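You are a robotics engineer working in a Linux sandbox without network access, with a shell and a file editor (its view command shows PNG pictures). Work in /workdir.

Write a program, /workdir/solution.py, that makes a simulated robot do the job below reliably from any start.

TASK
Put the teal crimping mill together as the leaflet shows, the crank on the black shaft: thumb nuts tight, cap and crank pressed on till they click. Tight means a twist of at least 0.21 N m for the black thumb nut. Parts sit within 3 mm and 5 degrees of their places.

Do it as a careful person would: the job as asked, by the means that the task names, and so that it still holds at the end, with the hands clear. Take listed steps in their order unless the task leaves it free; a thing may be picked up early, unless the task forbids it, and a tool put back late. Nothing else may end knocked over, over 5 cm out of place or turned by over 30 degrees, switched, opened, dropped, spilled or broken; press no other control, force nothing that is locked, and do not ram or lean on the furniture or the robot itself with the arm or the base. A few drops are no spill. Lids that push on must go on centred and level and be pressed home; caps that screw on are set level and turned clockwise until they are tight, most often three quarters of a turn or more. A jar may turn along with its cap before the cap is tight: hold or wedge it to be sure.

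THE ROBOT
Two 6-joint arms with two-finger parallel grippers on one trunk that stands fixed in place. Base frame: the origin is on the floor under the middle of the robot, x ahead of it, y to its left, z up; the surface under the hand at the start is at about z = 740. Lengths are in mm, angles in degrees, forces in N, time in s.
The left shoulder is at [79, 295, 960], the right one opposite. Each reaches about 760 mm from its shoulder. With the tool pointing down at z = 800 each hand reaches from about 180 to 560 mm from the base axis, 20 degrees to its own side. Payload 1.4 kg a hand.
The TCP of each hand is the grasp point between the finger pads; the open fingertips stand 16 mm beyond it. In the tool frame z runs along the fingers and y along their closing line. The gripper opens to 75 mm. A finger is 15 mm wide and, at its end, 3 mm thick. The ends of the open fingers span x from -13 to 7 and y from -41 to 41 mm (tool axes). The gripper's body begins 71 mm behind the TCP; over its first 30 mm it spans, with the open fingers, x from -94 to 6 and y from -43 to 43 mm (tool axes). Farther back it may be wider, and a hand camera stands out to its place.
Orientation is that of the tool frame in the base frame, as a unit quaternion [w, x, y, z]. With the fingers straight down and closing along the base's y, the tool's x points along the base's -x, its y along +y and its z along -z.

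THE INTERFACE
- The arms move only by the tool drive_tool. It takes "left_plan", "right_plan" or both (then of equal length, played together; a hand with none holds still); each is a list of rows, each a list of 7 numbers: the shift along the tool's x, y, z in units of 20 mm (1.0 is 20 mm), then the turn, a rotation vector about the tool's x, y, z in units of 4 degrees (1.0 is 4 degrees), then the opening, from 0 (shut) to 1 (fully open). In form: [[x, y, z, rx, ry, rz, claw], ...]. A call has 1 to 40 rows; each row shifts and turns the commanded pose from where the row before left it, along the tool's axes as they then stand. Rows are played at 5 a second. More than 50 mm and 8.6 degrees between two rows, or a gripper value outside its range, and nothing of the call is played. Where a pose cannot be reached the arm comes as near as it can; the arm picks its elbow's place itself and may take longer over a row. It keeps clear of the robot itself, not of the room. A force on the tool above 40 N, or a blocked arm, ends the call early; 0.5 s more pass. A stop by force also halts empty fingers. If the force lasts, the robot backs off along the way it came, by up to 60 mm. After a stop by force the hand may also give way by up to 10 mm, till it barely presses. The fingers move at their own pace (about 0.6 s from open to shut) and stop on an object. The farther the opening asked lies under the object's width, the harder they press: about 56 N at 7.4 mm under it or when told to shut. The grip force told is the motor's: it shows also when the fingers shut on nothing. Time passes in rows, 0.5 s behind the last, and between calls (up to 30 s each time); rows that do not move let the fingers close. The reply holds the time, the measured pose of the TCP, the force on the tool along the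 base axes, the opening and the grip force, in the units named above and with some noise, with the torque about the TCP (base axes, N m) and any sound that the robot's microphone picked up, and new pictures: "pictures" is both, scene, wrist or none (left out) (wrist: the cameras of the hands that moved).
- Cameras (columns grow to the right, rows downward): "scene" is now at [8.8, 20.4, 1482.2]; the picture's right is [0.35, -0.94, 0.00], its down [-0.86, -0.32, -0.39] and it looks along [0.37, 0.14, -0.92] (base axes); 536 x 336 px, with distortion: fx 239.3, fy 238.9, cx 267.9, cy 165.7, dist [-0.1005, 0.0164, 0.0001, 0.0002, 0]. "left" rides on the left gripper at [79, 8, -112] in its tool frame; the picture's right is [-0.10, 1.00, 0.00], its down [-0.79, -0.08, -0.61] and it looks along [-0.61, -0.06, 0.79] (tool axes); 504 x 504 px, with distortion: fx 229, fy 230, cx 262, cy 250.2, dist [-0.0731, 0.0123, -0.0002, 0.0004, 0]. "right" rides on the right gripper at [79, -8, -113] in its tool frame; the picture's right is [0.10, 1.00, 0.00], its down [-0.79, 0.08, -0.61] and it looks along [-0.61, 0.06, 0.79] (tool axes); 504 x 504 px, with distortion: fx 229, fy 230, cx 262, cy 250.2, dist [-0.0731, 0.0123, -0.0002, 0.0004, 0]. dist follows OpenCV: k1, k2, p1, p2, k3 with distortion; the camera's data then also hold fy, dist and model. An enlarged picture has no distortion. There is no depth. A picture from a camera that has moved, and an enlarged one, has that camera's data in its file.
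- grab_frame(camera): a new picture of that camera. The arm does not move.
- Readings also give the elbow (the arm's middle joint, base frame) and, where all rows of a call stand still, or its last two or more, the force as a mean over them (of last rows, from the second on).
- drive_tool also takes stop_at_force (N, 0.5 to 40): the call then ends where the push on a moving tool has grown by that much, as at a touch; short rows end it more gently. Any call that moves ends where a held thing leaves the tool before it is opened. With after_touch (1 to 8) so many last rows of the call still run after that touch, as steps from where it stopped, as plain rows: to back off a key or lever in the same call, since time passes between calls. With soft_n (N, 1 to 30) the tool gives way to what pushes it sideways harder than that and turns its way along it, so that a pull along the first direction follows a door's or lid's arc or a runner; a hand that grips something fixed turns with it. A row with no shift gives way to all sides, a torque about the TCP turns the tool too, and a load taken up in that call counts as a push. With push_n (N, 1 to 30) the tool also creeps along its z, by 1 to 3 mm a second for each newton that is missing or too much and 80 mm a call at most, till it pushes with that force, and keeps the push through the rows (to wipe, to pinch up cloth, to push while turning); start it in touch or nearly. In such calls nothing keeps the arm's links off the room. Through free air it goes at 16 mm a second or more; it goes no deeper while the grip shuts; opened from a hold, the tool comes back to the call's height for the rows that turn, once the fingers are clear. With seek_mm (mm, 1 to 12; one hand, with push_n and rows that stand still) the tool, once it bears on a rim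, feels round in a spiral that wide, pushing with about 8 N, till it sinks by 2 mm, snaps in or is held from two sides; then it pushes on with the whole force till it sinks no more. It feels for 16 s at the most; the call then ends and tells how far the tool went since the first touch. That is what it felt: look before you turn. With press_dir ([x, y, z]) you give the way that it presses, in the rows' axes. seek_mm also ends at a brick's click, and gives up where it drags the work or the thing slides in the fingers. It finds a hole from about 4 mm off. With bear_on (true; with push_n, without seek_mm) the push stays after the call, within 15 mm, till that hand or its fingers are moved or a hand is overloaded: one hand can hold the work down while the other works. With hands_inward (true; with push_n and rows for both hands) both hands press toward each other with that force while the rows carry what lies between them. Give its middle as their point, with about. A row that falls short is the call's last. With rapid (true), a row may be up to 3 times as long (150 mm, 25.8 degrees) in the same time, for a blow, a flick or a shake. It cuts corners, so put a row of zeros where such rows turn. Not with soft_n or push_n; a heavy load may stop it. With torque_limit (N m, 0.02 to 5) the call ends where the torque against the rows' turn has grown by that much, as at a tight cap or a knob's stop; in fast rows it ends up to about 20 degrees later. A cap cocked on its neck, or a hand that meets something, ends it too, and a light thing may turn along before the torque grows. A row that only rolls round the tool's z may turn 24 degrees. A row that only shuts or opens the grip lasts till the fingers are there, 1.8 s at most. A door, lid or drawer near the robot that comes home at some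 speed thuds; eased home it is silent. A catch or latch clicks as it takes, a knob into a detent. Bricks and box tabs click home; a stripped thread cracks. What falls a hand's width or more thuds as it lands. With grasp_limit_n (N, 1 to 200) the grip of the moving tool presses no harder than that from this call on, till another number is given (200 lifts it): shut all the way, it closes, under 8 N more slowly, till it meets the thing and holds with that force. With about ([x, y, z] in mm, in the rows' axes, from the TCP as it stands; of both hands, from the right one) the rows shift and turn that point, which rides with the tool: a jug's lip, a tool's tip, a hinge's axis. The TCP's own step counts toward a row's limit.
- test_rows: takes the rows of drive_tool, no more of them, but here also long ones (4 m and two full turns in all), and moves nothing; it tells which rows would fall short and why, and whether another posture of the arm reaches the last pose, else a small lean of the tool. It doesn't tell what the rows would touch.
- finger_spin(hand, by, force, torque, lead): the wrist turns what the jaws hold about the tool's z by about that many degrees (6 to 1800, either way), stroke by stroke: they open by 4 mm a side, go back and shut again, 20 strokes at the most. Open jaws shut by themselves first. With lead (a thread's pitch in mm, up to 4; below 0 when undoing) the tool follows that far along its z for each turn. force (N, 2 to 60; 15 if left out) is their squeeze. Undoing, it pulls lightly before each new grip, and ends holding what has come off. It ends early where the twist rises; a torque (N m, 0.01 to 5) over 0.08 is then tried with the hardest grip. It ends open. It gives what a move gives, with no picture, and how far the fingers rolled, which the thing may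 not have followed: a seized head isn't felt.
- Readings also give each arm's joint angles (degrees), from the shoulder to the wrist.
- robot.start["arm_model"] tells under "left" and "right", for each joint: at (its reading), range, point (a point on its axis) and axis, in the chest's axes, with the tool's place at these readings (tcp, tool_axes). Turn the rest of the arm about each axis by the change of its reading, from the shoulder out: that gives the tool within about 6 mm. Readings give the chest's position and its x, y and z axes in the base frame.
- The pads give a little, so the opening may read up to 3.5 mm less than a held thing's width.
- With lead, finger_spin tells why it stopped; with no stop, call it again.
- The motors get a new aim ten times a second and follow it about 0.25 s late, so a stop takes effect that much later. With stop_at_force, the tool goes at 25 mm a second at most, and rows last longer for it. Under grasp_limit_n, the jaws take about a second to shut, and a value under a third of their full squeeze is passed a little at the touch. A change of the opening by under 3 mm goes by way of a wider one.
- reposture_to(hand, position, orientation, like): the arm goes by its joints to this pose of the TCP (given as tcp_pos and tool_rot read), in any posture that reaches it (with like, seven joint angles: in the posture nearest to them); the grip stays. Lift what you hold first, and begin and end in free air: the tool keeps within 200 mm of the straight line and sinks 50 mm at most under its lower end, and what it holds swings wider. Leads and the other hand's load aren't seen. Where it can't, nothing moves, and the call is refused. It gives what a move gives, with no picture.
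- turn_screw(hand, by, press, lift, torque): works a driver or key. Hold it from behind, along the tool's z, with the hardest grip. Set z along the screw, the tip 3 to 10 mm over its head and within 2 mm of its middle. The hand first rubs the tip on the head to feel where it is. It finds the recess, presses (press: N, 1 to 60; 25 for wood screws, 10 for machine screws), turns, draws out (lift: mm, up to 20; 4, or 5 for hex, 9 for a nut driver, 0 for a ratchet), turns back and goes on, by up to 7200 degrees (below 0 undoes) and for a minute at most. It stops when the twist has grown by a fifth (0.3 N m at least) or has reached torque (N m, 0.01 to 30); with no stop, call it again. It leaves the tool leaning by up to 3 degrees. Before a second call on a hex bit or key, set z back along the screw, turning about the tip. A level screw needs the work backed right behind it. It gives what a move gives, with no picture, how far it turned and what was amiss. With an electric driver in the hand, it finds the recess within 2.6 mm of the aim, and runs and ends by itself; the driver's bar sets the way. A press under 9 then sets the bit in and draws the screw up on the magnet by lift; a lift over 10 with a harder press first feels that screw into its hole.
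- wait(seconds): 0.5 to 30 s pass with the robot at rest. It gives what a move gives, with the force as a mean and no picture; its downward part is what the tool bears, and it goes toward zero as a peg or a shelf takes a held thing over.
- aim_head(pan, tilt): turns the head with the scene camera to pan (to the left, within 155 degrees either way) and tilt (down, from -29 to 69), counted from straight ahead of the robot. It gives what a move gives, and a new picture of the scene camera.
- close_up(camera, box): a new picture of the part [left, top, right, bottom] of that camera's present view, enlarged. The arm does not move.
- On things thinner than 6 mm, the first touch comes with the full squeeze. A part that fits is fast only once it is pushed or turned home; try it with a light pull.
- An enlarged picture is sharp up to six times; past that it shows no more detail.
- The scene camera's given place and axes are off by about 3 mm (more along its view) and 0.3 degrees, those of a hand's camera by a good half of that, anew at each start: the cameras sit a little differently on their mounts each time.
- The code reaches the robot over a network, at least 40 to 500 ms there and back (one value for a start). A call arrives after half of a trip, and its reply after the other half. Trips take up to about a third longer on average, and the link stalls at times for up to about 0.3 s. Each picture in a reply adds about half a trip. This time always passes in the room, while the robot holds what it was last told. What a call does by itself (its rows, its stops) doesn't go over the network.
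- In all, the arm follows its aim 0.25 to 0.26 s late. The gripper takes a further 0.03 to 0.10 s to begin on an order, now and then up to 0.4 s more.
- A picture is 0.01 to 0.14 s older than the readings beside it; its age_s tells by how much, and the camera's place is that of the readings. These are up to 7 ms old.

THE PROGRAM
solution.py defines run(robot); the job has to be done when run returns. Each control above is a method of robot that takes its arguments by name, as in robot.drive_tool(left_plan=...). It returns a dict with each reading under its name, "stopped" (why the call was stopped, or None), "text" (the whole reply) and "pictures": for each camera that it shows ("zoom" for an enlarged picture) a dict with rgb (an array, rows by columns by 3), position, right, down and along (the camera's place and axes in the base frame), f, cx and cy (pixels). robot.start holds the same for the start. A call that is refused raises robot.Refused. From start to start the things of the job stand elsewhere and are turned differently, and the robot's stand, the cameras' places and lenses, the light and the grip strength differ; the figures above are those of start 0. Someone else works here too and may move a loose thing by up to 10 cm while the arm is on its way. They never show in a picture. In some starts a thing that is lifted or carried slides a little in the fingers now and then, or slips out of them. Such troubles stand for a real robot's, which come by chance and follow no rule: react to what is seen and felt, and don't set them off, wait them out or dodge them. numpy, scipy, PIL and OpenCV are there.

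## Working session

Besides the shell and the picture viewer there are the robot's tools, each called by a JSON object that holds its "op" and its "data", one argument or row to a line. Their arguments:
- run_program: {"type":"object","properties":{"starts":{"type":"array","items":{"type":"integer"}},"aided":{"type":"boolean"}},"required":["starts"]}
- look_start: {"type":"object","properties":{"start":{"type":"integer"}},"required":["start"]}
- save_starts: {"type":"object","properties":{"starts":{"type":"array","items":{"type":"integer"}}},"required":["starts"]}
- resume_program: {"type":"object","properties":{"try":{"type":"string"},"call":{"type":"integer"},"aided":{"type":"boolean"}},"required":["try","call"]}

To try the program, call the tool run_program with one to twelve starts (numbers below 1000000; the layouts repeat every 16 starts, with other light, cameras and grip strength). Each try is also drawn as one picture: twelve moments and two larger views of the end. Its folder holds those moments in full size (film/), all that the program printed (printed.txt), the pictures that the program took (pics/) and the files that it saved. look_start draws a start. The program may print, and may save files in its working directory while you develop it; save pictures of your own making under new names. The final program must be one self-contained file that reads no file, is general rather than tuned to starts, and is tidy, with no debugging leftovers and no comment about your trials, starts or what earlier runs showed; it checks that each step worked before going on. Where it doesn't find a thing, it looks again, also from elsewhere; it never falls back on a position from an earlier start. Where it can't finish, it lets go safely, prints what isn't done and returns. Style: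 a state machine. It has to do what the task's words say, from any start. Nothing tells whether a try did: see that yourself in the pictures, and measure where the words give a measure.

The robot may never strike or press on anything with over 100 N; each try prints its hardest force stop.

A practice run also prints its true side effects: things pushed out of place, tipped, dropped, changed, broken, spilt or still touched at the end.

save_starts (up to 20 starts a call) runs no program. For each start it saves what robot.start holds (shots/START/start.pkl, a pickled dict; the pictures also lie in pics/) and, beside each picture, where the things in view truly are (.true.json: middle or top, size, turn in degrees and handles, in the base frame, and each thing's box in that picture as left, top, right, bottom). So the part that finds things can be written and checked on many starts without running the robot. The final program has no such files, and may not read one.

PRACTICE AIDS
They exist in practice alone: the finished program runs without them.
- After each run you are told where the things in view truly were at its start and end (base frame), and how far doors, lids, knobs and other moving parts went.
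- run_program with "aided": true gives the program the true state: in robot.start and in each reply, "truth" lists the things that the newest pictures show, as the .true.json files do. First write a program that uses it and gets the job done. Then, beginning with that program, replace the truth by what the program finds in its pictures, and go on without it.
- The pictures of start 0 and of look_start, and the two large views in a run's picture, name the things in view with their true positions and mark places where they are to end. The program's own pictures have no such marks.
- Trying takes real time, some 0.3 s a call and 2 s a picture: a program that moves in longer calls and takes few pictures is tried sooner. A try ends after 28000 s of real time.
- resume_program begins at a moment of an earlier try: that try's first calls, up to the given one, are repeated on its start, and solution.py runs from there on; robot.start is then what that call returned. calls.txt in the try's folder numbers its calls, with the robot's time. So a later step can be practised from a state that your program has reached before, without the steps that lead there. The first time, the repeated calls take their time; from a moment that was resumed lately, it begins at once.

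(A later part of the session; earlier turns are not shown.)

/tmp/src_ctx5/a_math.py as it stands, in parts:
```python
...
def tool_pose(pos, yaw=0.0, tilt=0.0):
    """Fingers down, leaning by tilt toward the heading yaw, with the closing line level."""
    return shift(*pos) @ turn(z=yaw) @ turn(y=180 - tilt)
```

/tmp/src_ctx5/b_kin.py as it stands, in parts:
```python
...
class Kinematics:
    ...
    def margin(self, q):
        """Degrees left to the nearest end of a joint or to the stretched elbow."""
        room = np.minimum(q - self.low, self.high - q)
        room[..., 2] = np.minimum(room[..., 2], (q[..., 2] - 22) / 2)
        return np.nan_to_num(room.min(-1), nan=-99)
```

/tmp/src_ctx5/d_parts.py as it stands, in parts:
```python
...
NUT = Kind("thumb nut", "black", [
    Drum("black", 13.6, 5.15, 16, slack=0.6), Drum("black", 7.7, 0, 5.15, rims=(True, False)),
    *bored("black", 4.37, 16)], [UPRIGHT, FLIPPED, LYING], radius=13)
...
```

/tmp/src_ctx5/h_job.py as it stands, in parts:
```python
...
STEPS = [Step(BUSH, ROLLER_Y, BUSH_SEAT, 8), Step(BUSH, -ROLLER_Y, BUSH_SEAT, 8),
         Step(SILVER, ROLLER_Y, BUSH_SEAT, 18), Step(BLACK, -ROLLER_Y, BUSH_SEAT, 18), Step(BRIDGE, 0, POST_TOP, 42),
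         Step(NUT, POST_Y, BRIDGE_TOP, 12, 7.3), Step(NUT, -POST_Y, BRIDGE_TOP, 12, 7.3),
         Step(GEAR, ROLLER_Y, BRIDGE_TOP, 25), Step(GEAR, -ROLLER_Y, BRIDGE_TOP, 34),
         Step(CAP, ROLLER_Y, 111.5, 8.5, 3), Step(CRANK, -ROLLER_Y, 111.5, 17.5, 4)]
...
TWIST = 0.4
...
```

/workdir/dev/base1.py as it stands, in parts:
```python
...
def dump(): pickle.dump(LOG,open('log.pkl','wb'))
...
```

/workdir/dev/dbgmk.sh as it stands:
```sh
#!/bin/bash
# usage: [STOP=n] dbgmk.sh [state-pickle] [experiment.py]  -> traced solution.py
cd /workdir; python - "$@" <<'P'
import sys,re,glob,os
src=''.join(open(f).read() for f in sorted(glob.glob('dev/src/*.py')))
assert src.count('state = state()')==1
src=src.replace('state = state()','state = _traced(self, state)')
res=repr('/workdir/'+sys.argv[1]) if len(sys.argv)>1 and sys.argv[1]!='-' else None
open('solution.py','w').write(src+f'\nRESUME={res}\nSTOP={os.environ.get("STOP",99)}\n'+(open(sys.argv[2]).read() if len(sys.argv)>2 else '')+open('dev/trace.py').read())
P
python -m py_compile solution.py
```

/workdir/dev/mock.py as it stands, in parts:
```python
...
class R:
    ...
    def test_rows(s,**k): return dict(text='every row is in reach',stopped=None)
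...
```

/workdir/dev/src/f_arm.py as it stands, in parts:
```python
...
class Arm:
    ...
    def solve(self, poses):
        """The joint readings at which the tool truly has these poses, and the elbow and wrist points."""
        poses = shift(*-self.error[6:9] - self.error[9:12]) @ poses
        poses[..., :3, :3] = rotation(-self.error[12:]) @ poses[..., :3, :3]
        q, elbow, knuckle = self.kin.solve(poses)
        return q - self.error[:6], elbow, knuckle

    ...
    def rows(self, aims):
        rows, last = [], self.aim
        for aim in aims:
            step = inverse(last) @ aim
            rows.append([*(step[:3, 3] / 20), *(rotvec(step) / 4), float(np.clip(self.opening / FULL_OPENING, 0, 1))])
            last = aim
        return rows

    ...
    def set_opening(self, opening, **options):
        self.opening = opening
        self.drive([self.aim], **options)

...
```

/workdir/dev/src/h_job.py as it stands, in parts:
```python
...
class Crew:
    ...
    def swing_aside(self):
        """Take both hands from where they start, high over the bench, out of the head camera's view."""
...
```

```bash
        fit = max(fits, key=lambda fit: fit.support)
        if fit.support < 0.42 or fit.count < 40:
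            raise Trouble(f"the {arm.name} hand's camera does not make out the mill")
        arm.learn(views, fit, pose, EXACT)

    def sight_grip(self, arm, views):
        """Measure how the held part sits in the fingers; a small tilt of a small part cannot be told."""
        kind, tool, views = arm.part.kind, arm.pose, [arm.attach(view) for view in views]
        pose, fits = tool @ arm.grip, []
        for sigmas in ((2.5, 0.7, 2.5, 0.2, 0.2, 0.2), (4, 0.7, 4, 1.2, 6, 1.5)):
            prior = np.kron(np.eye(2), tool[:3, :3]) @ spread(*sigmas)
            prior[:3] += np.radians(np.cross(prior[3:].T, pose[:3, 3] - apply(tool, (0, 0, 8)))).T
            fits.append(align(views, kind.solids, pose, prior, self.room.bodies(arm.part), 1500))
        tilted = np.linalg.norm(difference(fits[1].pose, pose)[3:]) > 45 / kind.size
        fit = fits[int(fits[1].support > fits[0].support + (-0.03 if tilted else 0.15))]
        if fit.support < 0.35:
            raise Trouble(f"the {kind.name} is not seen in the fingers")
        arm.part.pose = fit.pose
        arm.grip = inverse(tool) @ arm.part.pose

    def sight_both(self, arm):
        """Look at the held part and at the mill."""
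        kind, pose = arm.part.kind, arm.pose @ arm.grip
        spots = apply(pose, [(0, y, -4) for y in (-POST_Y, POST_Y)] if kind is BRIDGE else [(0, 0, 6)])
        views = [arm.look()]
        views.append(arm.look(min(spots, key=lambda spot: np.linalg.norm(spot - views[0].eye)), 30))
        self.sight_mill(arm, views)
        self.sight_grip(arm, views if kind.size > 30 else views[::-1])

    def sight_part(self, arm, part):
        """Look at a loose part from close by and correct its pose and the hand's."""
        kind, pose = part.kind, part.pose
        own = spread(4, 4, 3, 2.5, 2.5, 4) if kind is CRANK else spread(4, 4, 0.5, 0.3, 0.3, 3)
        view, others = arm.look(part.middle, kind.size + 22), self.room.bodies(part)
        guesses = [pose]
        if kind in (SILVER, BLACK) and abs(pose[2, 2]) < 0.5:
            guesses.append(pose @ shift(z=48) @ turn(y=180) @ shift(z=-48))
        elif kind in self.upset:
            own[5, 5] = 10
            for rest in kind.stages:
                poses = [shift(*part.middle[:2], BENCH) @ turn(z=yaw) @ rest for yaw in kind.yaws(rest, 20)]
                seen = best_fit(view, kind, poses, arm.prior(pose, own), others)[1]
                if seen is not None:
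                    guesses.append(min(poses, key=lambda guess: np.linalg.norm(difference(seen, guess)[3:])))
        fits = [align([view], kind.solids, guess, arm.prior(guess, own), others, 2500) for guess in guesses]
        scores = [likeness(view, kind, fit, others) for fit in fits]
        best = int(np.argmax(scores))
        say('      likeness', np.round(scores, 2).tolist())
        if scores[best] < 0.35:
            raise Trouble(f"the {kind.name} is not where it was")
        part.pose = arm.learn([view], fits[best], guesses[best], own)

    def sight_mounted(self, arm, part):
        """Look at a part on the mill and correct its height, and the way it points."""
        kind = part.kind
        views = [arm.look(), arm.look(part.middle, kind.size + 14)]
        self.sight_mill(arm, views)
        prior = spread(0.6, 0.6, 3, 30 / kind.size / 2, 30 / kind.size / 2, 8 if kind is CRANK else 0.5)
        fit = align(views[::-1], kind.solids, part.pose, prior, self.room.bodies(part), 1500)
        if fit.support < 0.35:
            return False
        spin = rotvec(inverse(part.pose) @ fit.pose)[2] if kind is CRANK else 0
        part.pose = shift(z=fit.pose[2, 3] - part.pose[2, 3]) @ part.pose @ turn(z=spin)
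        return True

    def calibrate(self, arm):
        """Learn the arm's errors from its fingers and from two views of the mill."""
        mill = self.room.mill.pose
        bearing = heading(mill[:2, 3] - arm.kin.base[:2])
        arm.opening, fingers = FULL_OPENING, False
        for yaw, tilt, back, height in ((bearing * 0.3, 10, 85, 190), (bearing * 1.3, 25, 40, 150)):
            spot = mill[:3, 3] + turn(z=bearing)[:3, :3] @ (-back, 0, height + 30 * (len(self.done) > 3))
            while arm.kin.margin(arm.solve(tool_pose(spot, yaw, tilt))[0]) < 8:
                spot -= turn(z=bearing)[:3, :3] @ (10, 0, 0)
            self.travel(arm, tool_pose(spot, yaw, tilt))
            fingers = fingers or arm.fit_fingers()
            self.sight_mill(arm, [arm.look()], 5000)
        arm.calibrated = True


class Job(Crew):
    """The state machine; each state returns the next one, and a Trouble leads to recover."""

    def __init__(self, robot):
        super().__init__(robot)
        self.ways = {kind: grasps(kind) for kind in SEARCH_ORDER}
        self.todo, self.move, self.troubles = list(STEPS), None, 0
        self.secured, self.drag, self.random = False, 0.0, np.random.default_rng(1)

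    @property
    def step(self):
        return self.todo[0]

    @property
    def seat(self):
        return self.room.mill.pose @ self.step.seat

    # ---- choosing

    def seats(self):
        """The poses in which the part of this step may go on, and what each costs."""
        if self.step.kind is CRANK:
            yaws = np.arange(-180, 180, 15)
            return [self.seat @ turn(z=yaw - 90) for yaw in yaws], np.minimum(np.abs(yaws), 1 + np.abs(yaws) / 180)
        yaws = (0, 180) if self.step.kind is BRIDGE else (0,)
        return [self.seat @ turn(z=yaw) for yaw in yaws], np.zeros(len(yaws))

    def best_move(self, part, held=None):
        """The cheapest carry toward the seat; where a new grip is needed, it ends on the bench."""
        kind, ways, (seats, extra) = part.kind, self.ways[part.kind], self.seats()
        dislike = np.array([way.cost for way in ways])
        goal = Reach(self.room, self.arms, part, seats, ways, self.step.slide + 8, True)
        source = Reach(self.room, self.arms, part, [kind.squared(part.pose)], ways, 30, False)
        stands, onward, first = goal.stand, goal.cost + extra[:, None, None], source.cost[0] + dislike
        if held:
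            first = np.full(first.shape, np.inf)
            first[self.arms.index(held.arm), ways.index(held.way)] = 0
        places = self.room.free_places(part) if held or (first + onward).min() > DETOUR + 1 else []
        if places:
            stage = Reach(self.room, self.arms, part, places, ways, 30, False, 30)
            stands = np.concatenate([stands, stage.stand])
            for _ in range(2):
                rest = np.minimum((stage.cost + dislike + onward.min(0)).min((1, 2)), 100 if held else np.inf)
                onward = np.concatenate([onward[:len(seats)], stage.cost + DETOUR + rest[:, None, None]])
        if held:
            onward[:len(seats)] = np.inf
        cost = first + onward
        k, i, j = np.unravel_index(cost.argmin(), cost.shape)
        return Move(cost[k, i, j], part, self.arms[i], ways[j], source.stand[0, i, j], stands[k, i, j], k < len(seats))

    def reach_over(self, ways, turns=(0,)):
        """Bring a hand over the mounted part so that it can follow it through the turns; gives the grasp, or None."""
        part, options = self.move.part, []
        for arm in self.arms:
            for way in ways:
                tools = np.array([part.pose @ turn(z=spin) @ way.pose for spin in turns])
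                tools = np.concatenate([tools[:1] @ shift(z=-STANDOFF), tools])
                costs = self.room.cost(arm, tools, way.width + LOOSE, [part])
                own = body_gap(part.kind.solids, apply(way.pose, hand_points(way.width + LOOSE))).min()
                cost = costs.mean() + costs.max() + way.cost + 0.3 * (arm is not self.move.arm) + ramp(own, 2, 0) * 9
                options.append((cost + 0.5 * self.troubles * self.random.random(), arm, way))
        cost, arm, way = min(options, key=lambda option: option[0])
        if not np.isfinite(cost):
            return None
        if not arm.calibrated:
            self.calibrate(arm)
        self.move.arm, self.move.way, arm.opening = arm, way, way.width + LOOSE
        self.travel(arm, part.pose @ way.pose @ shift(z=-STANDOFF))
        arm.settle(part.pose @ way.pose @ shift(z=-STANDOFF), 1.5, 2)
        self.check_mounted()
        return way

    def close_in(self):
        """Go from over the mounted part into the chosen grasp."""
        arm, tool = self.move.arm, self.move.part.pose @ self.move.way.pose
        arm.settle(tool @ shift(z=-16), 1.5, 2)
        self.sight_mill(arm, [arm.look()])
        arm.line(tool, pace=4)

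    def check_mounted(self):
        move = self.move
        if not self.sight_mounted(move.arm, move.part):
            move.part.mounted = False
            raise Trouble(f"the {move.part.kind.name} is not seen on its seat")
        say('      height', round(move.part.pose[2, 3] - self.seat[2, 3], 1), round(heading(move.part.pose[:2, 0])))

    def back_off(self, arm):
        arm.line(arm.pose @ shift(z=-STANDOFF), pace=5)

    # ---- states: finding and fetching

    def start(self):
        self.swing_aside()
        return self.survey

    def survey(self):
        self.park()
        survey, mill = self.head_survey(), self.room.mill
        if mill.pose is None:
            score, pose = max(survey.find(MILL, [], MILL.rests), key=lambda entry: entry[0], default=(0, None))
            if score < 0.35:
                raise Trouble("the base is not seen")
            mill.pose = shift(*pose[:2, 3], BENCH) @ turn(z=(heading(pose[:2, 0]) + 90) % 180 - 90)
        for part in self.room.parts:
            part.pose = part.pose if part.mounted else None
        self.find_parts(survey, SEARCH_ORDER)
        self.room.chart(survey)
        return self.plan

    def plan(self):
        if not self.todo:
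            return self.leave
        kind, self.move, self.secured = self.step.kind, None, False
        moves = [self.best_move(part) for part in self.room.parts
                 if part.kind is kind and not part.mounted and part.pose is not None]
        if not moves:
            self.upset.add(kind)
            raise Trouble(f"no {kind.name} is seen")
        move = min(moves, key=lambda move: move.cost)
        if not np.isfinite(move.cost):
            raise Trouble(f"no hand can take the {kind.name} from where it lies")
        self.move = move
        if not move.arm.calibrated:
            self.calibrate(move.arm)
        return self.approach

    def approach(self):
        move, arm, part = self.move, self.move.arm, self.move.part
        planned, grasp = part.pose, inverse(part.pose) @ move.source @ move.way.pose
        arm.opening = move.way.width + APPROACH
        self.travel(arm, part.pose @ grasp @ shift(z=-STANDOFF))
        for _ in range(3):
            self.sight_part(arm, part)
            if np.linalg.norm(difference(part.pose, planned)) > 16:
                self.troubles += 0.25
                return self.plan
            hover = part.pose @ grasp @ shift(z=-STANDOFF)
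            if np.linalg.norm(difference(hover, arm.pose)) < 5:
                break
            arm.settle(hover, 1.5)
        arm.line(part.pose @ grasp @ shift(z=-14), pace=6)
        arm.line(part.pose @ grasp, pace=4)
        arm.settle(part.pose @ grasp, 1.5, 2)
        move.source = part.pose @ grasp @ inverse(move.way.pose)
        return self.grasp

    def grasp(self):
        move, arm, part = self.move, self.move.arm, self.move.part
        arm.set_opening(0, grasp_limit_n=200)
        if not -4.5 < arm.width - move.way.width < 2.5:
            raise Trouble(f"the fingers missed the {part.kind.name}")
        arm.part, arm.grip = part, inverse(arm.pose) @ part.pose
        arm.grip[1, 3] -= apply(arm.grip, apply(inverse(part.pose) @ move.source @ move.way.pose, (0, 0, 8)))[1]
        arm.astray = True
        arm.line(shift(z=30) @ arm.pose, pace=6)
        self.sight_grip(arm, [arm.look(apply(arm.pose @ arm.grip, part.kind.middle), part.kind.size + 10)])
        return self.carry if move.final else self.put_down

    def holding_pose(self, stand):
        """The tool pose that brings the held part to a stand."""
        arm = self.move.arm
        return levelled(arm.part.kind, stand @ self.move.way.pose @ arm.grip, stand) @ inverse(arm.grip)

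    def put_down(self):
        move, arm = self.move, self.move.arm
        tool = self.holding_pose(move.target)
        self.travel(arm, shift(z=30) @ tool)
        arm.line(shift(z=8) @ tool, pace=4)
        arm.line(shift(z=-5) @ tool, pace=2, force=0 * UP)
        arm.line(shift(z=-1) @ arm.pose, force=0 * UP)
        self.let_go(move.target)
        return self.plan if self.troubles <= PATIENCE else self.give_up

    def let_go(self, pose):
        move, arm = self.move, self.move.arm
        arm.set_opening(move.way.width + RELEASE)
        move.part.pose, arm.part, arm.astray = pose, None, True
        self.back_off(arm)

    def carry(self):
        aside = self.room.mill.pose[:3, 1] * (-11 if self.step.kind is BLACK else 0)
        self.travel(self.move.arm, self.holding_pose(shift(*aside[:2], self.step.slide + 14) @ self.move.target))
        return self.line_up

    # ---- states: putting a part on

    def offset(self):
        """The step from its target to where the held part is."""
        held = self.move.arm.pose @ self.move.arm.grip
        return difference(held, levelled(self.move.part.kind, held, self.move.target))

    def axes(self):
        """Level directions: away from the hand's camera, and along the closing line."""
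        ahead = unit(np.cross(self.move.target[:3, :3] @ self.move.way.pose[:3, 1], UP))
        return np.array([ahead, np.cross(UP, ahead)])

    def above(self, height, aside=(0, 0), tip=0.0):
        """The tool pose that holds the part so far above its target, tipped forward about the edge of its foot."""
        arm, axes = self.move.arm, self.axes()
        stand = levelled(arm.part.kind, arm.pose @ arm.grip, self.move.target)
        edge = stand[:3, 3] + 7 * axes[0]
        place = edge + np.array(aside) @ axes + height * UP
        return shift(*place) @ turn(*tip * axes[1]) @ shift(*-edge) @ stand @ inverse(arm.grip)

    def line_up(self):
        arm, slide = self.move.arm, self.step.slide
        for _ in range(3):
            self.sight_both(arm)
            far = np.linalg.norm(self.offset() * [1, 1, 0, 2, 2, 1]) > 6
            arm.line(self.above(slide + 10), pace=4)
            if not far:
                break
        return self.insert

    def hook_in(self, aside):
        """Dip the edge of a blunt foot into the hole, push it to the far wall and straighten up."""
        arm, slide, back = self.move.arm, self.step.slide, np.array(aside) - (2, 0)
        arm.line(self.above(slide + 9, back, TIPPED), self.above(slide + 5, back, TIPPED), pace=3)
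        self.sight_both(arm)
        arm.line(self.above(slide + 2.5, back, TIPPED), pace=2)
        arm.line(self.above(slide - 1, back, TIPPED), pace=1, force=0 * UP)
        arm.line(*[self.above(slide - 1.5, back, TIPPED)] * 3, force=-3 * UP)
        arm.line(self.above(slide - 1.5, aside, TIPPED), pace=0.5, force=self.axes()[0] - 3 * UP)
        arm.line(self.above(slide - 1.5, aside, -3), pace=1, force=self.axes()[0] - 3 * UP)

    def hover(self, height, aside):
        """Come down through free air to a height just over a rim, as truly as the joints allow."""
        arm = self.move.arm
        arm.line(self.above(height + 3, aside), pace=2)
        self.sight_both(arm)
        arm.line(self.above(height, aside), pace=1.5)
        for _ in range(2):
            if np.linalg.norm(self.offset()[:2] - (aside @ self.axes())[:2]) > 0.7:
                arm.line(self.above(height + 3, aside), self.above(height, aside), pace=1.5)

    def sink(self, aside):
        """Lower the part for as long as it follows; where it catches, push it down and toward the middle."""
        arm, step = self.move.arm, self.step
        for _ in range(14):
            height = self.offset()[2]
            arm.line(self.above(max(height - 7, step.rest - 2), aside), pace=1.2, force=0 * UP)
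            say('      sink', self.offset())
            if step.rest + 1.5 < self.offset()[2] < height - 4.5:
                continue
            self.sight_both(arm)
            miss = self.offset()
            say('      miss', miss)
            if miss[2] < min(step.rest + 3, step.guided):
                return True
            inward = aside @ self.axes() - np.r_[miss[:2], 0]
            arm.line(*[self.above(miss[2] - 2.5, aside)] * 4, force=inward / max(1, np.linalg.norm(inward)) - 4 * UP)
            say('      push', self.offset())
            if self.offset()[2] > miss[2] - 2:
                return miss[2] < step.guided
        return False

    def insert(self):
        arm, rim = self.move.arm, self.step.slide
        for aside in np.array(PROBES):
            if self.step.kind is BUSH:
                self.hook_in(aside)
            else:
                self.hover(rim + 2.5, aside)
            if self.sink(aside):
                return self.release
            rim = min(self.offset()[2], self.step.slide)
            arm.line(shift(z=5) @ arm.pose, pace=2, force=0 * UP)
        raise Trouble(f"the {arm.part.kind.name} does not go into its place")

    def release(self):
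        move, arm = self.move, self.move.arm
        if self.step.kind is CAP:
            self.secured = self.push_home(arm, 33)
        arm.line(arm.pose, arm.pose, force=0 * UP)
        move.part.mounted = True
        self.let_go(shift(z=0 if self.secured else self.step.rest) @ move.target)
        return self.screw if self.step.kind is NUT else self.inspect

    # ---- states: making a part fast

    def inspect(self):
        """Measure how the part sits, and tell what it still needs."""
        self.check_mounted()
        kind, pose = self.step.kind, self.move.part.pose
        down = pose[2, 3] - self.seat[2, 3] < 2
        if kind is NUT:
            return self.finish if down and self.secured else self.screw
        if not (self.secured if self.step.rest else down):
            return self.press
        return self.swing if kind is CRANK and abs(self.crank_error()) > 3 else self.finish

    def revisit(self):
        """Look at the seat from another side."""
        if not self.reach_over(from_above((0, 0, self.step.kind.points[:, 2].max() + 6), 30, 15)):
            raise Trouble("no hand gets a view of the seat")
        return self.inspect

    def push_home(self, arm, most):
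        """Press straight down, harder and harder; tells whether there was a click."""
        self.link.heard, force, first = "", 0, arm.pose
        while force < most and "click" not in self.link.heard and np.linalg.norm(difference(arm.pose, first)[:3]) < 12:
            force += 3
            arm.line(*[arm.pose] * 3, force=-force * UP)
            say('      press', force, difference(arm.pose, first), arm.value('wrist_force'))
        for share in (0.6, 0.3, 0):
            arm.line(*[arm.pose] * 3, force=-share * force * UP)
        return "click" in self.link.heard

    def press(self):
        kind = self.step.kind
        top = 23 if kind is CRANK else kind.points[:, 2].max()
        self.troubles += 0.5
        if not self.reach_over(from_above((0, 0, top + 4), -LOOSE, TIP)):
            raise Trouble(f"no hand has room to press the {kind.name}")
        self.close_in()
        arm = self.move.arm
        arm.line(shift(z=-7) @ arm.pose, pace=1.5, force=0 * UP)
        self.secured = self.push_home(arm, 33 if self.step.rest else 9)
        self.back_off(arm)
        return self.inspect

    def grip_to_turn(self, ways, degrees):
        """Close in on the mounted part for a stroke as long as there is room for; gives the tool's poses along it."""
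        for share in (1, 0.75, 0.5, 0.25):
            if self.reach_over(ways, np.linspace(0, share * degrees, 2 + int(abs(share * degrees) / 20))):
                self.close_in()
                spins = np.linspace(0, share * degrees, 2 + int(abs(share * degrees) / 7.5))
                return [self.move.part.pose @ turn(z=spin) @ self.move.way.pose for spin in spins]
        raise Trouble(f"no hand has room to turn the {self.step.kind.name}")

    def grip_mounted(self, force):
        arm = self.move.arm
        arm.set_opening(0, grasp_limit_n=force)
        if abs(arm.width - self.move.way.width + 1) > 4:
            raise Trouble(f"the fingers missed the {self.step.kind.name}")

    def screw(self):
        part, self.secured = self.move.part, False
        self.troubles += 0.5
        arc = self.grip_to_turn(from_above((0, 0, 9), 28, 9, 4), -160)
        arm, drags = self.move.arm, []
        stroke = np.linalg.norm(difference(arc[-1], arc[0])[3:])
        for _ in range(int(2900 / stroke)):
            self.grip_mounted(20)
            lower = shift(z=max(self.seat[2, 3] - part.pose[2, 3], -stroke / 288))
            if not arm.line(*arc[1:], force=0 * UP, torque_limit=0.12):
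                self.drag = np.median(drags) if len(drags) > 2 else self.drag
                return self.tighten
            drags.append(arm.value("moment")[2])
            arm.set_opening(self.move.way.width + LOOSE)
            part.pose, arc = lower @ part.pose, [lower @ pose for pose in arc]
            arm.line(*arc[-2::-1])
        self.back_off(arm)
        return self.inspect

    def tighten(self):
        """Turn on in small steps with a hard grip until the twist exceeds the wrist's own drag by enough."""
        arm, way = self.move.arm, self.move.way
        arm.set_opening(way.width + LOOSE)
        start = self.move.part.pose
        now = rotvec(inverse(start) @ arm.pose @ inverse(way.pose))[2]
        arm.line(start @ turn(z=now) @ way.pose, start @ turn(z=min(now + 45, 0) if now < -100 else now) @ way.pose)
        now, twists = rotvec(inverse(start) @ arm.pose @ inverse(way.pose))[2], [0]
        self.grip_mounted(200)
        while not self.secured and len(twists) < 24:
            goal = start @ turn(z=now - 2 * len(twists)) @ way.pose
            arm.line(goal, goal, force=0 * UP)
            twists.append(arm.value("moment")[2] - max(self.drag, 0.05))
            say('      twist', len(twists), round(float(twists[-1]), 2), round(float(self.drag), 2), difference(arm.pose, goal), arm.width)
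            self.secured = np.mean(twists[-2:]) > TWIST
        arm.line(arm.pose, force=0 * UP)
        arm.set_opening(way.width + LOOSE)
        self.back_off(arm)
        return self.inspect

    def crank_error(self):
        """The turn that makes the crank point at the right post, as in the leaflet."""
        return wrap(heading(self.seat[:2, 0]) - 90 - heading(self.move.part.pose[:2, 0]))

    def swing(self):
        self.troubles += 0.5
        arc = self.grip_to_turn(from_above((44, 0, 40), 18, 9), self.crank_error())
        arm, move = self.move.arm, self.move
        self.grip_mounted(20)
        arm.line(*arc[1:], arc[-1], pace=4, force=0 * UP)
        arm.set_opening(move.way.width + LOOSE)
        move.part.pose = arc[-1] @ inverse(move.way.pose)
        self.back_off(arm)
        return self.inspect

    def finish(self):
        part = self.move.part
        part.pose = part.pose if part.kind is CRANK else self.seat
        self.done.append((self.todo.pop(0), part))
        self.move, self.troubles = None, 0
        return self.plan

    # ---- states: trouble and the end

    def recover(self):
        """Get the hand clear, then go on from what is known about the part."""
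        move = self.move
        if move is None:
            return self.survey if self.todo else self.leave
        arm, part = move.arm, move.part
        move.way.cost += 0.7
        if arm.part:
            arm.line(arm.pose, force=0 * UP)
            part.pose = arm.pose @ arm.grip
            near = np.linalg.norm(part.pose[:2, 3] - self.seat[:2, 3]) < 12
            if abs(arm.width - move.way.width) < 5:
                arm.line(shift(z=max(15, near * (self.seat[2, 3] + self.step.slide + 14 - part.pose[2, 3]))) @ arm.pose,
                         pace=3, force=0 * UP)
                aside = self.best_move(part, move)
                if not np.isfinite(aside.cost):
                    return self.carry
                self.move = aside
                return self.put_down
            arm.part, part.pose, part.mounted = None, shift(z=self.step.rest) @ move.target, near
            self.upset.add(part.kind)
        elif arm.opening == 0 and arm.width > 2:
            arm.set_opening(min(arm.width + LOOSE, FULL_OPENING))
        if self.room.gap(apply(arm.pose, hand_points(arm.width)), []).min() < 15:
            self.back_off(arm)
        if part.mounted:
            return self.revisit
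        self.move, part.pose = None, None
        return self.survey

    def leave(self):
        self.park()
        print("The mill is put together.")

    def give_up(self):
        """Put down what is held, take the hands away and tell what is left."""
        for state in (self.recover, self.park):
            try:
                if state() == self.put_down:
                    self.put_down()
            except Trouble as trouble:
                print(f"While letting go: {trouble}.")
        print("Not done:", ", ".join(step.name for step in self.todo) or "parking the hands")

    def run(self, state=None):
        state = state or self.start
        while state:
            try:
                state = state()
            except Trouble as trouble:
                print(f"Trouble: {trouble}.")
                self.troubles += 1
                state = self.recover
            if state and self.troubles > PATIENCE:
                return self.give_up()


def run(robot):
    Job(robot).run()
E
python - <<'P'
import sys; sys.path.insert(0,'/workdir/dev')
from sub import sub
sub('h_job.py',"        return self.plan if self.troubles <= PATIENCE else self.give_up\n","        self.troubles += 0.5\n        return self.plan\n")
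sub('/workdir/dev/trace.py',"""        else: Job(robot).run()""","""        else:
            job=Job(robot);_J[0]=job
            if 'setup' in globals() and setup(job): return
            job.run()""")
sub('/workdir/dev/trace.py',"    if name=='plan' and m: say('   ',m.arm.name,","    if name=='plan' and m: say('   ',round(m.cost,1),m.arm.name,")
sub('/workdir/dev/trace.py',",'err',m.arm.error,'mount',m.arm.mount)",",round(heading(m.target[:2,0])))")
P
cat > dev/t_plan.py <<'E'
class FakeRobot:
    def __init__(s,n): s.start=pickle.load(open(f'shots/{n}/start.pkl','rb'))
import os
def say(*a): pass
def world(s):
    job=Job(FakeRobot(s));f=f'/tmp/world{s}.pkl'
    d=pickle.load(open(f'runs/009_start{s}/survey.pkl','rb'));S=Survey(stitch(d['tiles']))
    if not os.path.exists(f):
        job.park=lambda:0;job.head_survey=lambda:S;job.survey()
        pickle.dump([p.pose for p in (job.room.mill,*job.room.parts)],open(f,'wb'))
    for p,q in zip((job.room.mill,*job.room.parts),pickle.load(open(f,'rb'))): p.pose=q
    job.room.chart(S);job.truth=d['truth']
    for a in job.arms: a.calibrated=True
    return job
if __name__=='__main__' and len(sys.argv)>1:
  for s in map(int,sys.argv[1:]):
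    job=world(s);line=f'{s} mill{job.room.mill.pose[:2,3].round()}';t0=time.time()
    for p in job.room.parts:
        T=[np.linalg.norm(p.middle-t['centre']) for t in job.truth if p.kind.name in t['name']] if p.pose is not None else [999]
        if T and min(T)>14: line+=f' BAD {p.kind.name} {min(T):.0f}'
    n=0
    while job.todo and n<20:
        n+=1
        try: job.plan()
        except Trouble as e: line+=f' X({e})';job.todo.pop(0);continue
        m=job.move;line+=f' {m.part.kind.name[:3]}:{m.arm.name[0]}{angle(m.way.pose[:3,2],-UP):.0f}/{m.cost:.1f}'+('' if m.final else '>')
        m.part.pose=m.target
        if m.part.kind is CRANK: line+=f' w{m.way.width} yaw{heading(m.target[:2,0]):.0f}'
        if m.final: m.part.mounted=True;job.finish()
    print(line,f'{time.time()-t0:.0f}s',flush=True)
E
rm -f /tmp/world*; export OMP_NUM_THREADS=1 OPENBLAS_NUM_THREADS=1; (timeout 550 dev/r.sh dev/t_plan.py 0 1 2 3 4 5 > /tmp/p1.txt 2>&1 &  timeout 550 dev/r.sh dev/t_plan.py 6 7 8 9 10 11 > /tmp/p2.txt 2>&1; wait); cat /tmp/p1.txt /tmp/p2.txt; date
```

```text
0 mill[382.  42.] bra:l0/0.8 bra:r22/1.3 sil:l68/1.7 bla:l12/0.0 bri:r32/2.7 thu:l0/0.1 thu:l0/0.2 gea:l22/0.1 gea:r0/0.9 sha:l12/0.5 cra:l60/5.6 w18 yaw-15 14s
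1 mill[476.  42.] bra:l0/0.9 bra:l32/2.6 sil:l60/1.6 bla:l22/0.1 bri:r32/4.7 thu:l0/0.1 thu:r22/0.3 gea:l12/0.0 gea:l22/0.1 sha:l12/0.5 cra:r90/3.9 w18 yaw-180 11s
2 mill[467. -14.] BAD silver shafted roller 14 bra:l0/0.9 bra:r44/2.4 sil:l115/8.6> sil:l60/1.6 bla:l22/0.1 bri:r32/2.7 thu:l0/0.1 thu:r44/1.2 gea:r22/0.1 gea:l22/0.1 sha:l22/0.6 cra:r60/3.6 w18 yaw-165 13s
3 mill[431. -69.] bra:l0/0.8 bra:r44/2.4 sil:r68/1.7 bla:l22/0.1 bri:r32/2.7 thu:r0/0.2 thu:l44/1.0 gea:r12/0.0 gea:r22/0.1 sha:r12/0.5 cra:r60/3.5 w18 yaw-165 12s
4 mill[426. -18.] bra:r0/0.8 bra:r22/1.3 sil:r60/2.2 bla:l12/0.0 bri:r32/2.7 thu:l0/0.1 thu:r0/0.1 gea:l12/0.0 gea:r12/0.0 sha:l12/0.5 cra:r90/10.1> w18 yaw30 cra:r60/3.5 w18 yaw-165 16s
5 mill[478.  89.] bra:l12/1.2 bra:l22/1.3 sil:r60/1.6 bla:l12/0.0 bri:r12/9.5> bri:l32/2.6 thu:l0/0.1 thu:r32/0.5 gea:l12/0.0 gea:l32/2.8 sha:l12/0.5 cra:r75/3.7 w18 yaw-165 23s
6 mill[377. -58.] bra:l0/0.8 bra:l25/6.2> bra:r22/1.3 sil:l68/3.0 bla:l12/0.0 bri:r32/2.5 thu:l0/0.1 thu:r0/0.1 gea:l12/0.0 gea:r0/0.8 sha:l12/0.5 cra:l90/8.1> w5 yaw-90 cra:l90/2.9 w5 yaw-30 17s
7 mill[375.  -5.] bra:l0/0.8 bra:r22/1.6 sil:l48/1.7 bla:l12/0.0 bri:r32/2.7 thu:r0/0.4 thu:r12/0.7 gea:r12/0.0 gea:r12/0.0 sha:l12/0.5 cra:r60/3.5 w18 yaw-150 14s
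8 mill[425. -10.] bra:l0/0.9 bra:r44/2.4 sil:l90/7.3> sil:l68/1.7 bla:l12/0.0 bri:r32/2.9 thu:l0/0.1 thu:l32/1.2 gea:r12/0.0 gea:l12/0.1 sha:l12/0.5 cra:r60/3.6 w18 yaw-165 14s
9 mill[377. -61.] bra:l0/0.8 bra:l44/2.4 sil:l60/1.9 bla:l12/0.0 bri:r32/2.7 thu:l0/0.1 thu:l25/1.4 gea:l12/0.0 gea:r12/0.0 sha:r12/0.5 cra:l60/3.3 w18 yaw-75 12s
10 mill[480.  -7.] bra:l0/0.9 bra:l32/2.7 sil:l60/1.6 bla:l22/0.1 bri:r22/4.2 thu:l0/0.2 thu:r22/0.4 gea:r22/0.1 gea:r22/0.1 sha:l22/0.6 cra:r60/3.6 w18 yaw-165 10s
11 mill[429.  40.] bra:l0/0.9 bra:l32/2.7 sil:l90/7.5> sil:l60/1.6 bla:l12/0.0 bri:r22/3.5 thu:l0/0.1 thu:l0/0.2 gea:l12/0.0 gea:l12/0.0 sha:l22/0.8 cra:r90/8.9> w5 yaw-120 cra:r60/3.6 w18 yaw-165 20s
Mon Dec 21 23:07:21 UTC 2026
```

```bash
cd /workdir; cat > /tmp/exp.py <<'E'
def setup(job):
    global TWIST
    n=int(os.getcwd().split('start')[-1])
    if n==16:
        job.swing_aside();rng=np.random.default_rng(0);D=[]
        while len(D)<500:
            arm=job.arms[len(D)%2];side=arm.kin.side
            x,y,yaw,lean=rng.uniform(120,260),side*rng.uniform(-150,450),rng.uniform(-180,180),rng.choice([0,0,12,25,45,60,-12,-25])
            P=np.array([tool_pose((x,y,z),yaw,lean) for z in np.linspace(945,750,40)])
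            if (arm.kin.margin(arm.kin.solve(P)[0])>4).mean()<.8: continue
            r=job.link.robot.test_rows(**{arm.name+'_plan':arm.rows(P)})
            D.append(dict(arm=arm.name,P=P,text=r['text'],aim=arm.aim,opening=arm.opening))
            if len(D)==250:
                for a in job.arms: a.set_opening(25)
        pickle.dump(D,open('guard.pkl','wb'));return True
    if n==17: job.todo=[STEPS[4],STEPS[5]];TWIST=1.3
    else: job.todo=[s for s in STEPS if s.kind is not NUT]
E
dev/dbgmk.sh - /tmp/exp.py
```

```text
(no output)
```

{"op": "run_program", "data": {
  "starts": [16,18,20,22,17],
  "aided": true
}}

```text
start 16: the program ran to its end; ended at 134 s after 503 calls; force stops 0; side effects: none; picture: runs/029_start16/film.png
truly, at the start (base frame, mm): brass bush middle [267.0, 141.0, 749.0], turned -162.0 degrees; silver shafted roller middle [496.0, 193.0, 754.0], turned -16.0 degrees; nylon gear middle [205.0, -10.0, 748.0], turned -87.0 degrees; brass bush middle [459.0, 68.0, 749.0], turned -110.0 degrees; black shafted roller middle [397.0, 342.0, 808.0], turned -91.0 degrees; nylon gear middle [499.0, 6.0, 748.0], turned -119.0 degrees; bridge bar middle [323.0, -151.0, 762.0], turned -118.0 degrees; black thumb nut middle [324.0, 348.0, 748.0], turned -80.0 degrees; black thumb nut middle [297.0, 82.0, 748.0], turned -90.0 degrees; red shaft cap middle [326.0, 158.0, 746.0], turned -87.0 degrees; red crank middle [255.0, -190.0, 756.0], turned 128.0 degrees; pink crepe daisy middle [363.0, 460.0, 781.0], turned -90.0 degrees; name plate middle [248.0, 515.0, 769.0], turned -90.0 degrees; slotted block middle [248.0, 515.0, 749.0], turned -90.0 degrees; parts board middle [299.0, -139.0, 752.0], turned -118.0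 degrees; white crepe daisy middle [438.0, 460.0, 781.0], turned -90.0 degrees
truly, at the end (base frame, mm): brass bush middle [267.0, 141.0, 749.0], turned -162.0 degrees; silver shafted roller middle [496.0, 193.0, 754.0], turned -16.0 degrees; nylon gear middle [205.0, -10.0, 748.0], turned -87.0 degrees; brass bush middle [459.0, 68.0, 749.0], turned -110.0 degrees; black shafted roller middle [397.0, 342.0, 808.0], turned -91.0 degrees; nylon gear middle [499.0, 6.0, 748.0], turned -119.0 degrees; bridge bar middle [323.0, -151.0, 762.0], turned -118.0 degrees; black thumb nut middle [324.0, 348.0, 748.0], turned -80.0 degrees; black thumb nut middle [297.0, 82.0, 748.0], turned -90.0 degrees; red shaft cap middle [326.0, 158.0, 746.0], turned -87.0 degrees; red crank middle [255.0, -190.0, 756.0], turned 128.0 degrees; large petal middle [254.0, -480.0, 767.0], turned 0.0 degrees; large petal middle [254.0, -550.0, 767.0], turned 0.0 degrees; name plate middle [248.0, 515.0, 769.0], turned -90.0 degrees; large petal middle [254.0, -410.0, 767.0], turned 0.0 degrees; large petal middle [254.0, -620.0, 767.0], turned 0.0 degrees

start 18: the program ran to its end; ended at 1137 s after 717 calls; force stops 0; side effects: planter block b was pushed out of place; planter block c was pushed out of place; picture: runs/029_start18/film.png
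truly, at the start (base frame, mm): brass bush middle [390.0, 308.0, 749.0], turned 131.0 degrees; silver shafted roller middle [588.0, 321.0, 754.0], turned 72.0 degrees; nylon gear middle [369.0, -193.0, 748.0], turned -36.0 degrees; brass bush middle [321.0, 269.0, 749.0], turned -12.0 degrees; black shafted roller middle [522.0, 219.0, 808.0], turned -94.0 degrees; nylon gear middle [402.0, 157.0, 748.0], turned 87.0 degrees; bridge bar middle [521.0, -262.0, 762.0], turned -84.0 degrees; black thumb nut middle [313.0, 121.0, 748.0], turned -86.0 degrees; black thumb nut middle [549.0, -9.0, 748.0], turned -162.0 degrees; red shaft cap middle [312.0, -79.0, 746.0], turned -140.0 degrees; red crank middle [372.0, -3.0, 749.0], turned -9.0 degrees; name plate middle [348.0, 465.0, 769.0], turned -90.0 degrees; slotted block middle [348.0, 465.0, 749.0], turned -90.0 degrees; pink crepe daisy middle [463.0, 410.0, 781.0], turned -90.0 degrees; dry foam block middle [353.0, 685.0, 766.0], turned -88.0 degrees; stem block middle [498.0, 450.0, 757.0], turned -90.0 degrees
truly, at the end (base frame, mm): silver shafted roller middle [478.0, 5.0, 804.0], turned 20.0 degrees; nylon gear middle [478.0, -24.0, 843.0], turned 31.0 degrees; brass bush middle [478.0, -25.0, 757.0], turned -172.0 degrees; black shafted roller middle [478.0, -25.0, 808.0], turned -121.0 degrees; nylon gear middle [478.0, 6.0, 843.0], turned 78.0 degrees; bridge bar middle [477.0, -9.0, 831.0], turned 90.0 degrees; black thumb nut middle [313.0, 121.0, 748.0], turned -86.0 degrees; black thumb nut middle [549.0, -9.0, 748.0], turned -162.0 degrees; red shaft cap middle [478.0, 5.0, 858.0], turned 52.0 degrees; red crank middle [372.0, -3.0, 749.0], turned -9.0 degrees; pink crepe daisy middle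 [335.0, 477.0, 781.0], turned -100.0 degrees; name plate middle [283.0, 502.0, 769.0], turned -101.0 degrees; large petal middle [354.0, -530.0, 767.0], turned 0.0 degrees; slotted block middle [283.0, 503.0, 749.0], turned -101.0 degrees; large petal middle [354.0, -460.0, 767.0], turned 0.0 degrees; large petal middle [354.0, -600.0, 767.0], turned 0.0 degrees
Trouble: the brass bush is not where it was.
Trouble: the left hand was stopped: stopped in row 1 (left hand): the arm was blocked (hand on something outside); the commanded pose is now the measured one.
Trouble: the left hand's camera does not make out the mill.
Trouble: the left hand's camera does not make out the mill.
Trouble: the gear is not seen in the fingers.
Trouble: the shaft cap is not seen in the fingers.
Trouble: the shaft cap is not seen in the fingers.
Not done: shaft cap (left), crank (right)

start 20: the program ran to its end; ended at 272 s after 108 calls; force stops 0; side effects: none; picture: runs/029_start20/film.png
truly, at the start (base frame, mm): brass bush middle [263.0, 20.0, 749.0], turned -176.0 degrees; silver shafted roller middle [355.0, -73.0, 754.0], turned 3.0 degrees; nylon gear middle [457.0, -165.0, 748.0], turned -80.0 degrees; brass bush middle [308.0, -23.0, 749.0], turned -25.0 degrees; black shafted roller middle [535.0, 270.0, 808.0], turned -96.0 degrees; nylon gear middle [300.0, -134.0, 748.0], turned 145.0 degrees; bridge bar middle [488.0, -277.0, 762.0], turned -87.0 degrees; black thumb nut middle [392.0, 199.0, 748.0], turned 70.0 degrees; black thumb nut middle [513.0, -59.0, 748.0], turned -1.0 degrees; red shaft cap middle [349.0, 34.0, 746.0], turned -51.0 degrees; red crank middle [258.0, -244.0, 749.0], turned -46.0 degrees; parts board middle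 [461.0, -278.0, 752.0], turned -87.0 degrees; large petal middle [304.0, -460.0, 767.0], turned 0.0 degrees; large petal middle [434.0, -460.0, 767.0], turned 0.0 degrees; large petal middle [304.0, -530.0, 767.0], turned 0.0 degrees; large petal middle [434.0, -530.0, 767.0], turned 0.0 degrees
truly, at the end (base frame, mm): brass bush middle [428.0, 5.0, 757.0], turned 95.0 degrees; silver shafted roller middle [355.0, -73.0, 754.0], turned 3.0 degrees; nylon gear middle [457.0, -165.0, 748.0], turned -80.0 degrees; brass bush middle [318.0, -34.0, 750.0], turned 43.0 degrees; black shafted roller middle [535.0, 270.0, 808.0], turned -96.0 degrees; nylon gear middle [300.0, -134.0, 748.0], turned 145.0 degrees; bridge bar middle [488.0, -277.0, 762.0], turned -87.0 degrees; black thumb nut middle [392.0, 199.0, 748.0], turned 70.0 degrees; black thumb nut middle [513.0, -59.0, 748.0], turned -1.0 degrees; red shaft cap middle [349.0, 34.0, 746.0], turned -51.0 degrees; red crank middle [258.0, -244.0, 749.0], turned -46.0 degrees; large petal middle [304.0, -530.0, 767.0], turned 0.0 degrees; large petal middle [304.0, -460.0, 767.0], turned 0.0 degrees; name plate middle [298.0, 465.0, 769.0], turned -90.0 degrees; large petal middle [304.0, -600.0, 767.0], turned 0.0 degrees; petal drying bar middle [273.0, -565.0, 750.0], turned -90.0 degrees
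Trouble: the brass bush is not seen in the fingers.
Trouble: the right hand was stopped: stopped in row 1 (right hand): the held thing left the tool; the commanded pose is now the measured one.
Trouble: no hand can take the brass bush from where it lies.
Trouble: no hand can take the brass bush from where it lies.
Trouble: no hand can take the brass bush from where it lies.
Trouble: no hand can take the brass bush from where it lies.
Trouble: no hand can take the brass bush from where it lies.
Trouble: no hand can take the brass bush from where it lies.
Not done: brass bush (right), silver shafted roller (left), black shafted roller (right), bridge bar, gear (left), gear (right), shaft cap (left), crank (right)

start 22: the program ran to its end; ended at 749 s after 428 calls; force stops 0; side effects: none; picture: runs/029_start22/film.png
truly, at the start (base frame, mm): brass bush middle [300.0, 289.0, 749.0], turned 157.0 degrees; silver shafted roller middle [250.0, 111.0, 754.0], turned 111.0 degrees; nylon gear middle [274.0, -46.0, 748.0], turned 4.0 degrees; brass bush middle [188.0, 243.0, 749.0], turned -119.0 degrees; black shafted roller middle [376.0, 232.0, 808.0], turned -83.0 degrees; nylon gear middle [211.0, -269.0, 748.0], turned -134.0 degrees; bridge bar middle [450.0, -290.0, 762.0], turned -51.0 degrees; black thumb nut middle [512.0, -41.0, 748.0], turned 1.0 degrees; black thumb nut middle [307.0, 11.0, 748.0], turned -146.0 degrees; red shaft cap middle [489.0, 46.0, 746.0], turned 51.0 degrees; red crank middle [261.0, -143.0, 749.0], turned 81.0 degrees; roller block middle [380.0, 197.0, 753.0], turned -83.0 degrees; pink crepe daisy middle [363.0, 360.0, 781.0], turned -90.0 degrees; parts board middle [430.0, -307.0, 752.0],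 turned -51.0 degrees; white crepe daisy middle [438.0, 360.0, 781.0], turned -90.0 degrees; name plate middle [248.0, 415.0, 769.0], turned -90.0 degrees
truly, at the end (base frame, mm): brass bush middle [378.0, -45.0, 757.0], turned -16.0 degrees; silver shafted roller middle [250.0, 111.0, 754.0], turned 111.0 degrees; nylon gear middle [274.0, -46.0, 748.0], turned 4.0 degrees; brass bush middle [266.0, 181.0, 749.0], turned 3.0 degrees; black shafted roller middle [376.0, 240.0, 808.0], turned -85.0 degrees; nylon gear middle [211.0, -269.0, 748.0], turned -134.0 degrees; bridge bar middle [450.0, -290.0, 762.0], turned -51.0 degrees; black thumb nut middle [512.0, -41.0, 748.0], turned 1.0 degrees; black thumb nut middle [307.0, 11.0, 748.0], turned -146.0 degrees; red shaft cap middle [489.0, 46.0, 746.0], turned 51.0 degrees; red crank middle [261.0, -143.0, 749.0], turned 81.0 degrees; large petal middle [254.0, -510.0, 767.0], turned 0.0 degrees; large petal middle [254.0, -580.0, 767.0], turned 0.0 degrees; name plate middle [248.0, 415.0, 769.0], turned -90.0 degrees; dry foam block middle [253.0, 635.0, 766.0], turned -88.0 degrees; large petal middle [254.0, -650.0, 767.0], turned 0.0 degrees
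Trouble: the brass bush does not go into its place.
Trouble: the brass bush does not go into its place.
Trouble: the right hand's camera does not make out the mill.
Trouble: the right hand was stopped: out of reach.
Trouble: the right hand was stopped: out of reach.
Trouble: the right hand was stopped: out of reach.
Trouble: the left hand was stopped: stopped in row 1 (left hand): the held thing left the tool; the commanded pose is now the measured one.
Not done: brass bush (right), silver shafted roller (left), black shafted roller (right), bridge bar, gear (left), gear (right), shaft cap (left), crank (right)

start 17: the program ran to its end; ended at 1052 s after 711 calls; force stops 0; side effects: none; picture: runs/029_start17/film.png
truly, at the start (base frame, mm): brass bush middle [375.0, 348.0, 749.0], turned 104.0 degrees; silver shafted roller middle [279.0, 211.0, 754.0], turned 151.0 degrees; nylon gear middle [312.0, -57.0, 748.0], turned 68.0 degrees; brass bush middle [593.0, 41.0, 749.0], turned 128.0 degrees; black shafted roller middle [523.0, 290.0, 808.0], turned -64.0 degrees; nylon gear middle [421.0, -97.0, 748.0], turned -76.0 degrees; bridge bar middle [546.0, -179.0, 762.0], turned -97.0 degrees; black thumb nut middle [309.0, 82.0, 748.0], turned 67.0 degrees; black thumb nut middle [388.0, 51.0, 748.0], turned 175.0 degrees; red shaft cap middle [401.0, 125.0, 746.0], turned 85.0 degrees; red crank middle [302.0, -197.0, 749.0], turned -1.0 degrees; large petal middle [354.0, -410.0, 767.0], turned 0.0 degrees; large petal middle [354.0, -480.0, 767.0], turned 0.0 degrees; large petal middle [354.0, -550.0, 767.0], turned 0.0 degrees; petal drying bar middle [323.0, -515.0, 750.0], turned -90.0 degrees; large petal middle [354.0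, -620.0, 767.0], turned 0.0 degrees
truly, at the end (base frame, mm): brass bush middle [375.0, 348.0, 749.0], turned 104.0 degrees; silver shafted roller middle [279.0, 211.0, 754.0], turned 151.0 degrees; nylon gear middle [312.0, -57.0, 748.0], turned 68.0 degrees; brass bush middle [593.0, 41.0, 749.0], turned 128.0 degrees; black shafted roller middle [523.0, 290.0, 808.0], turned -64.0 degrees; nylon gear middle [421.0, -97.0, 748.0], turned -76.0 degrees; bridge bar middle [478.0, 41.0, 831.0], turned -90.0 degrees; black thumb nut middle [478.0, 104.0, 843.0], turned -147.0 degrees; black thumb nut middle [388.0, 51.0, 748.0], turned 175.0 degrees; red shaft cap middle [401.0, 125.0, 746.0], turned 85.0 degrees; red crank middle [302.0, -197.0, 749.0], turned -1.0 degrees; large petal middle [354.0, -480.0, 767.0], turned 0.0 degrees; large petal middle [354.0, -550.0, 767.0], turned 0.0 degrees; name plate middle [348.0, 515.0, 769.0], turned -90.0 degrees; petal drying bar middle [323.0, -515.0, 750.0], turned -90.0 degrees; large petal middle [354.0, -410.0, 767.0], turned 0.0 degrees
Trouble: the left hand was stopped: stopped in row 3 (left hand): the held thing left the tool; the commanded pose is now the measured one.
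Not done: thumb nut (left)
```

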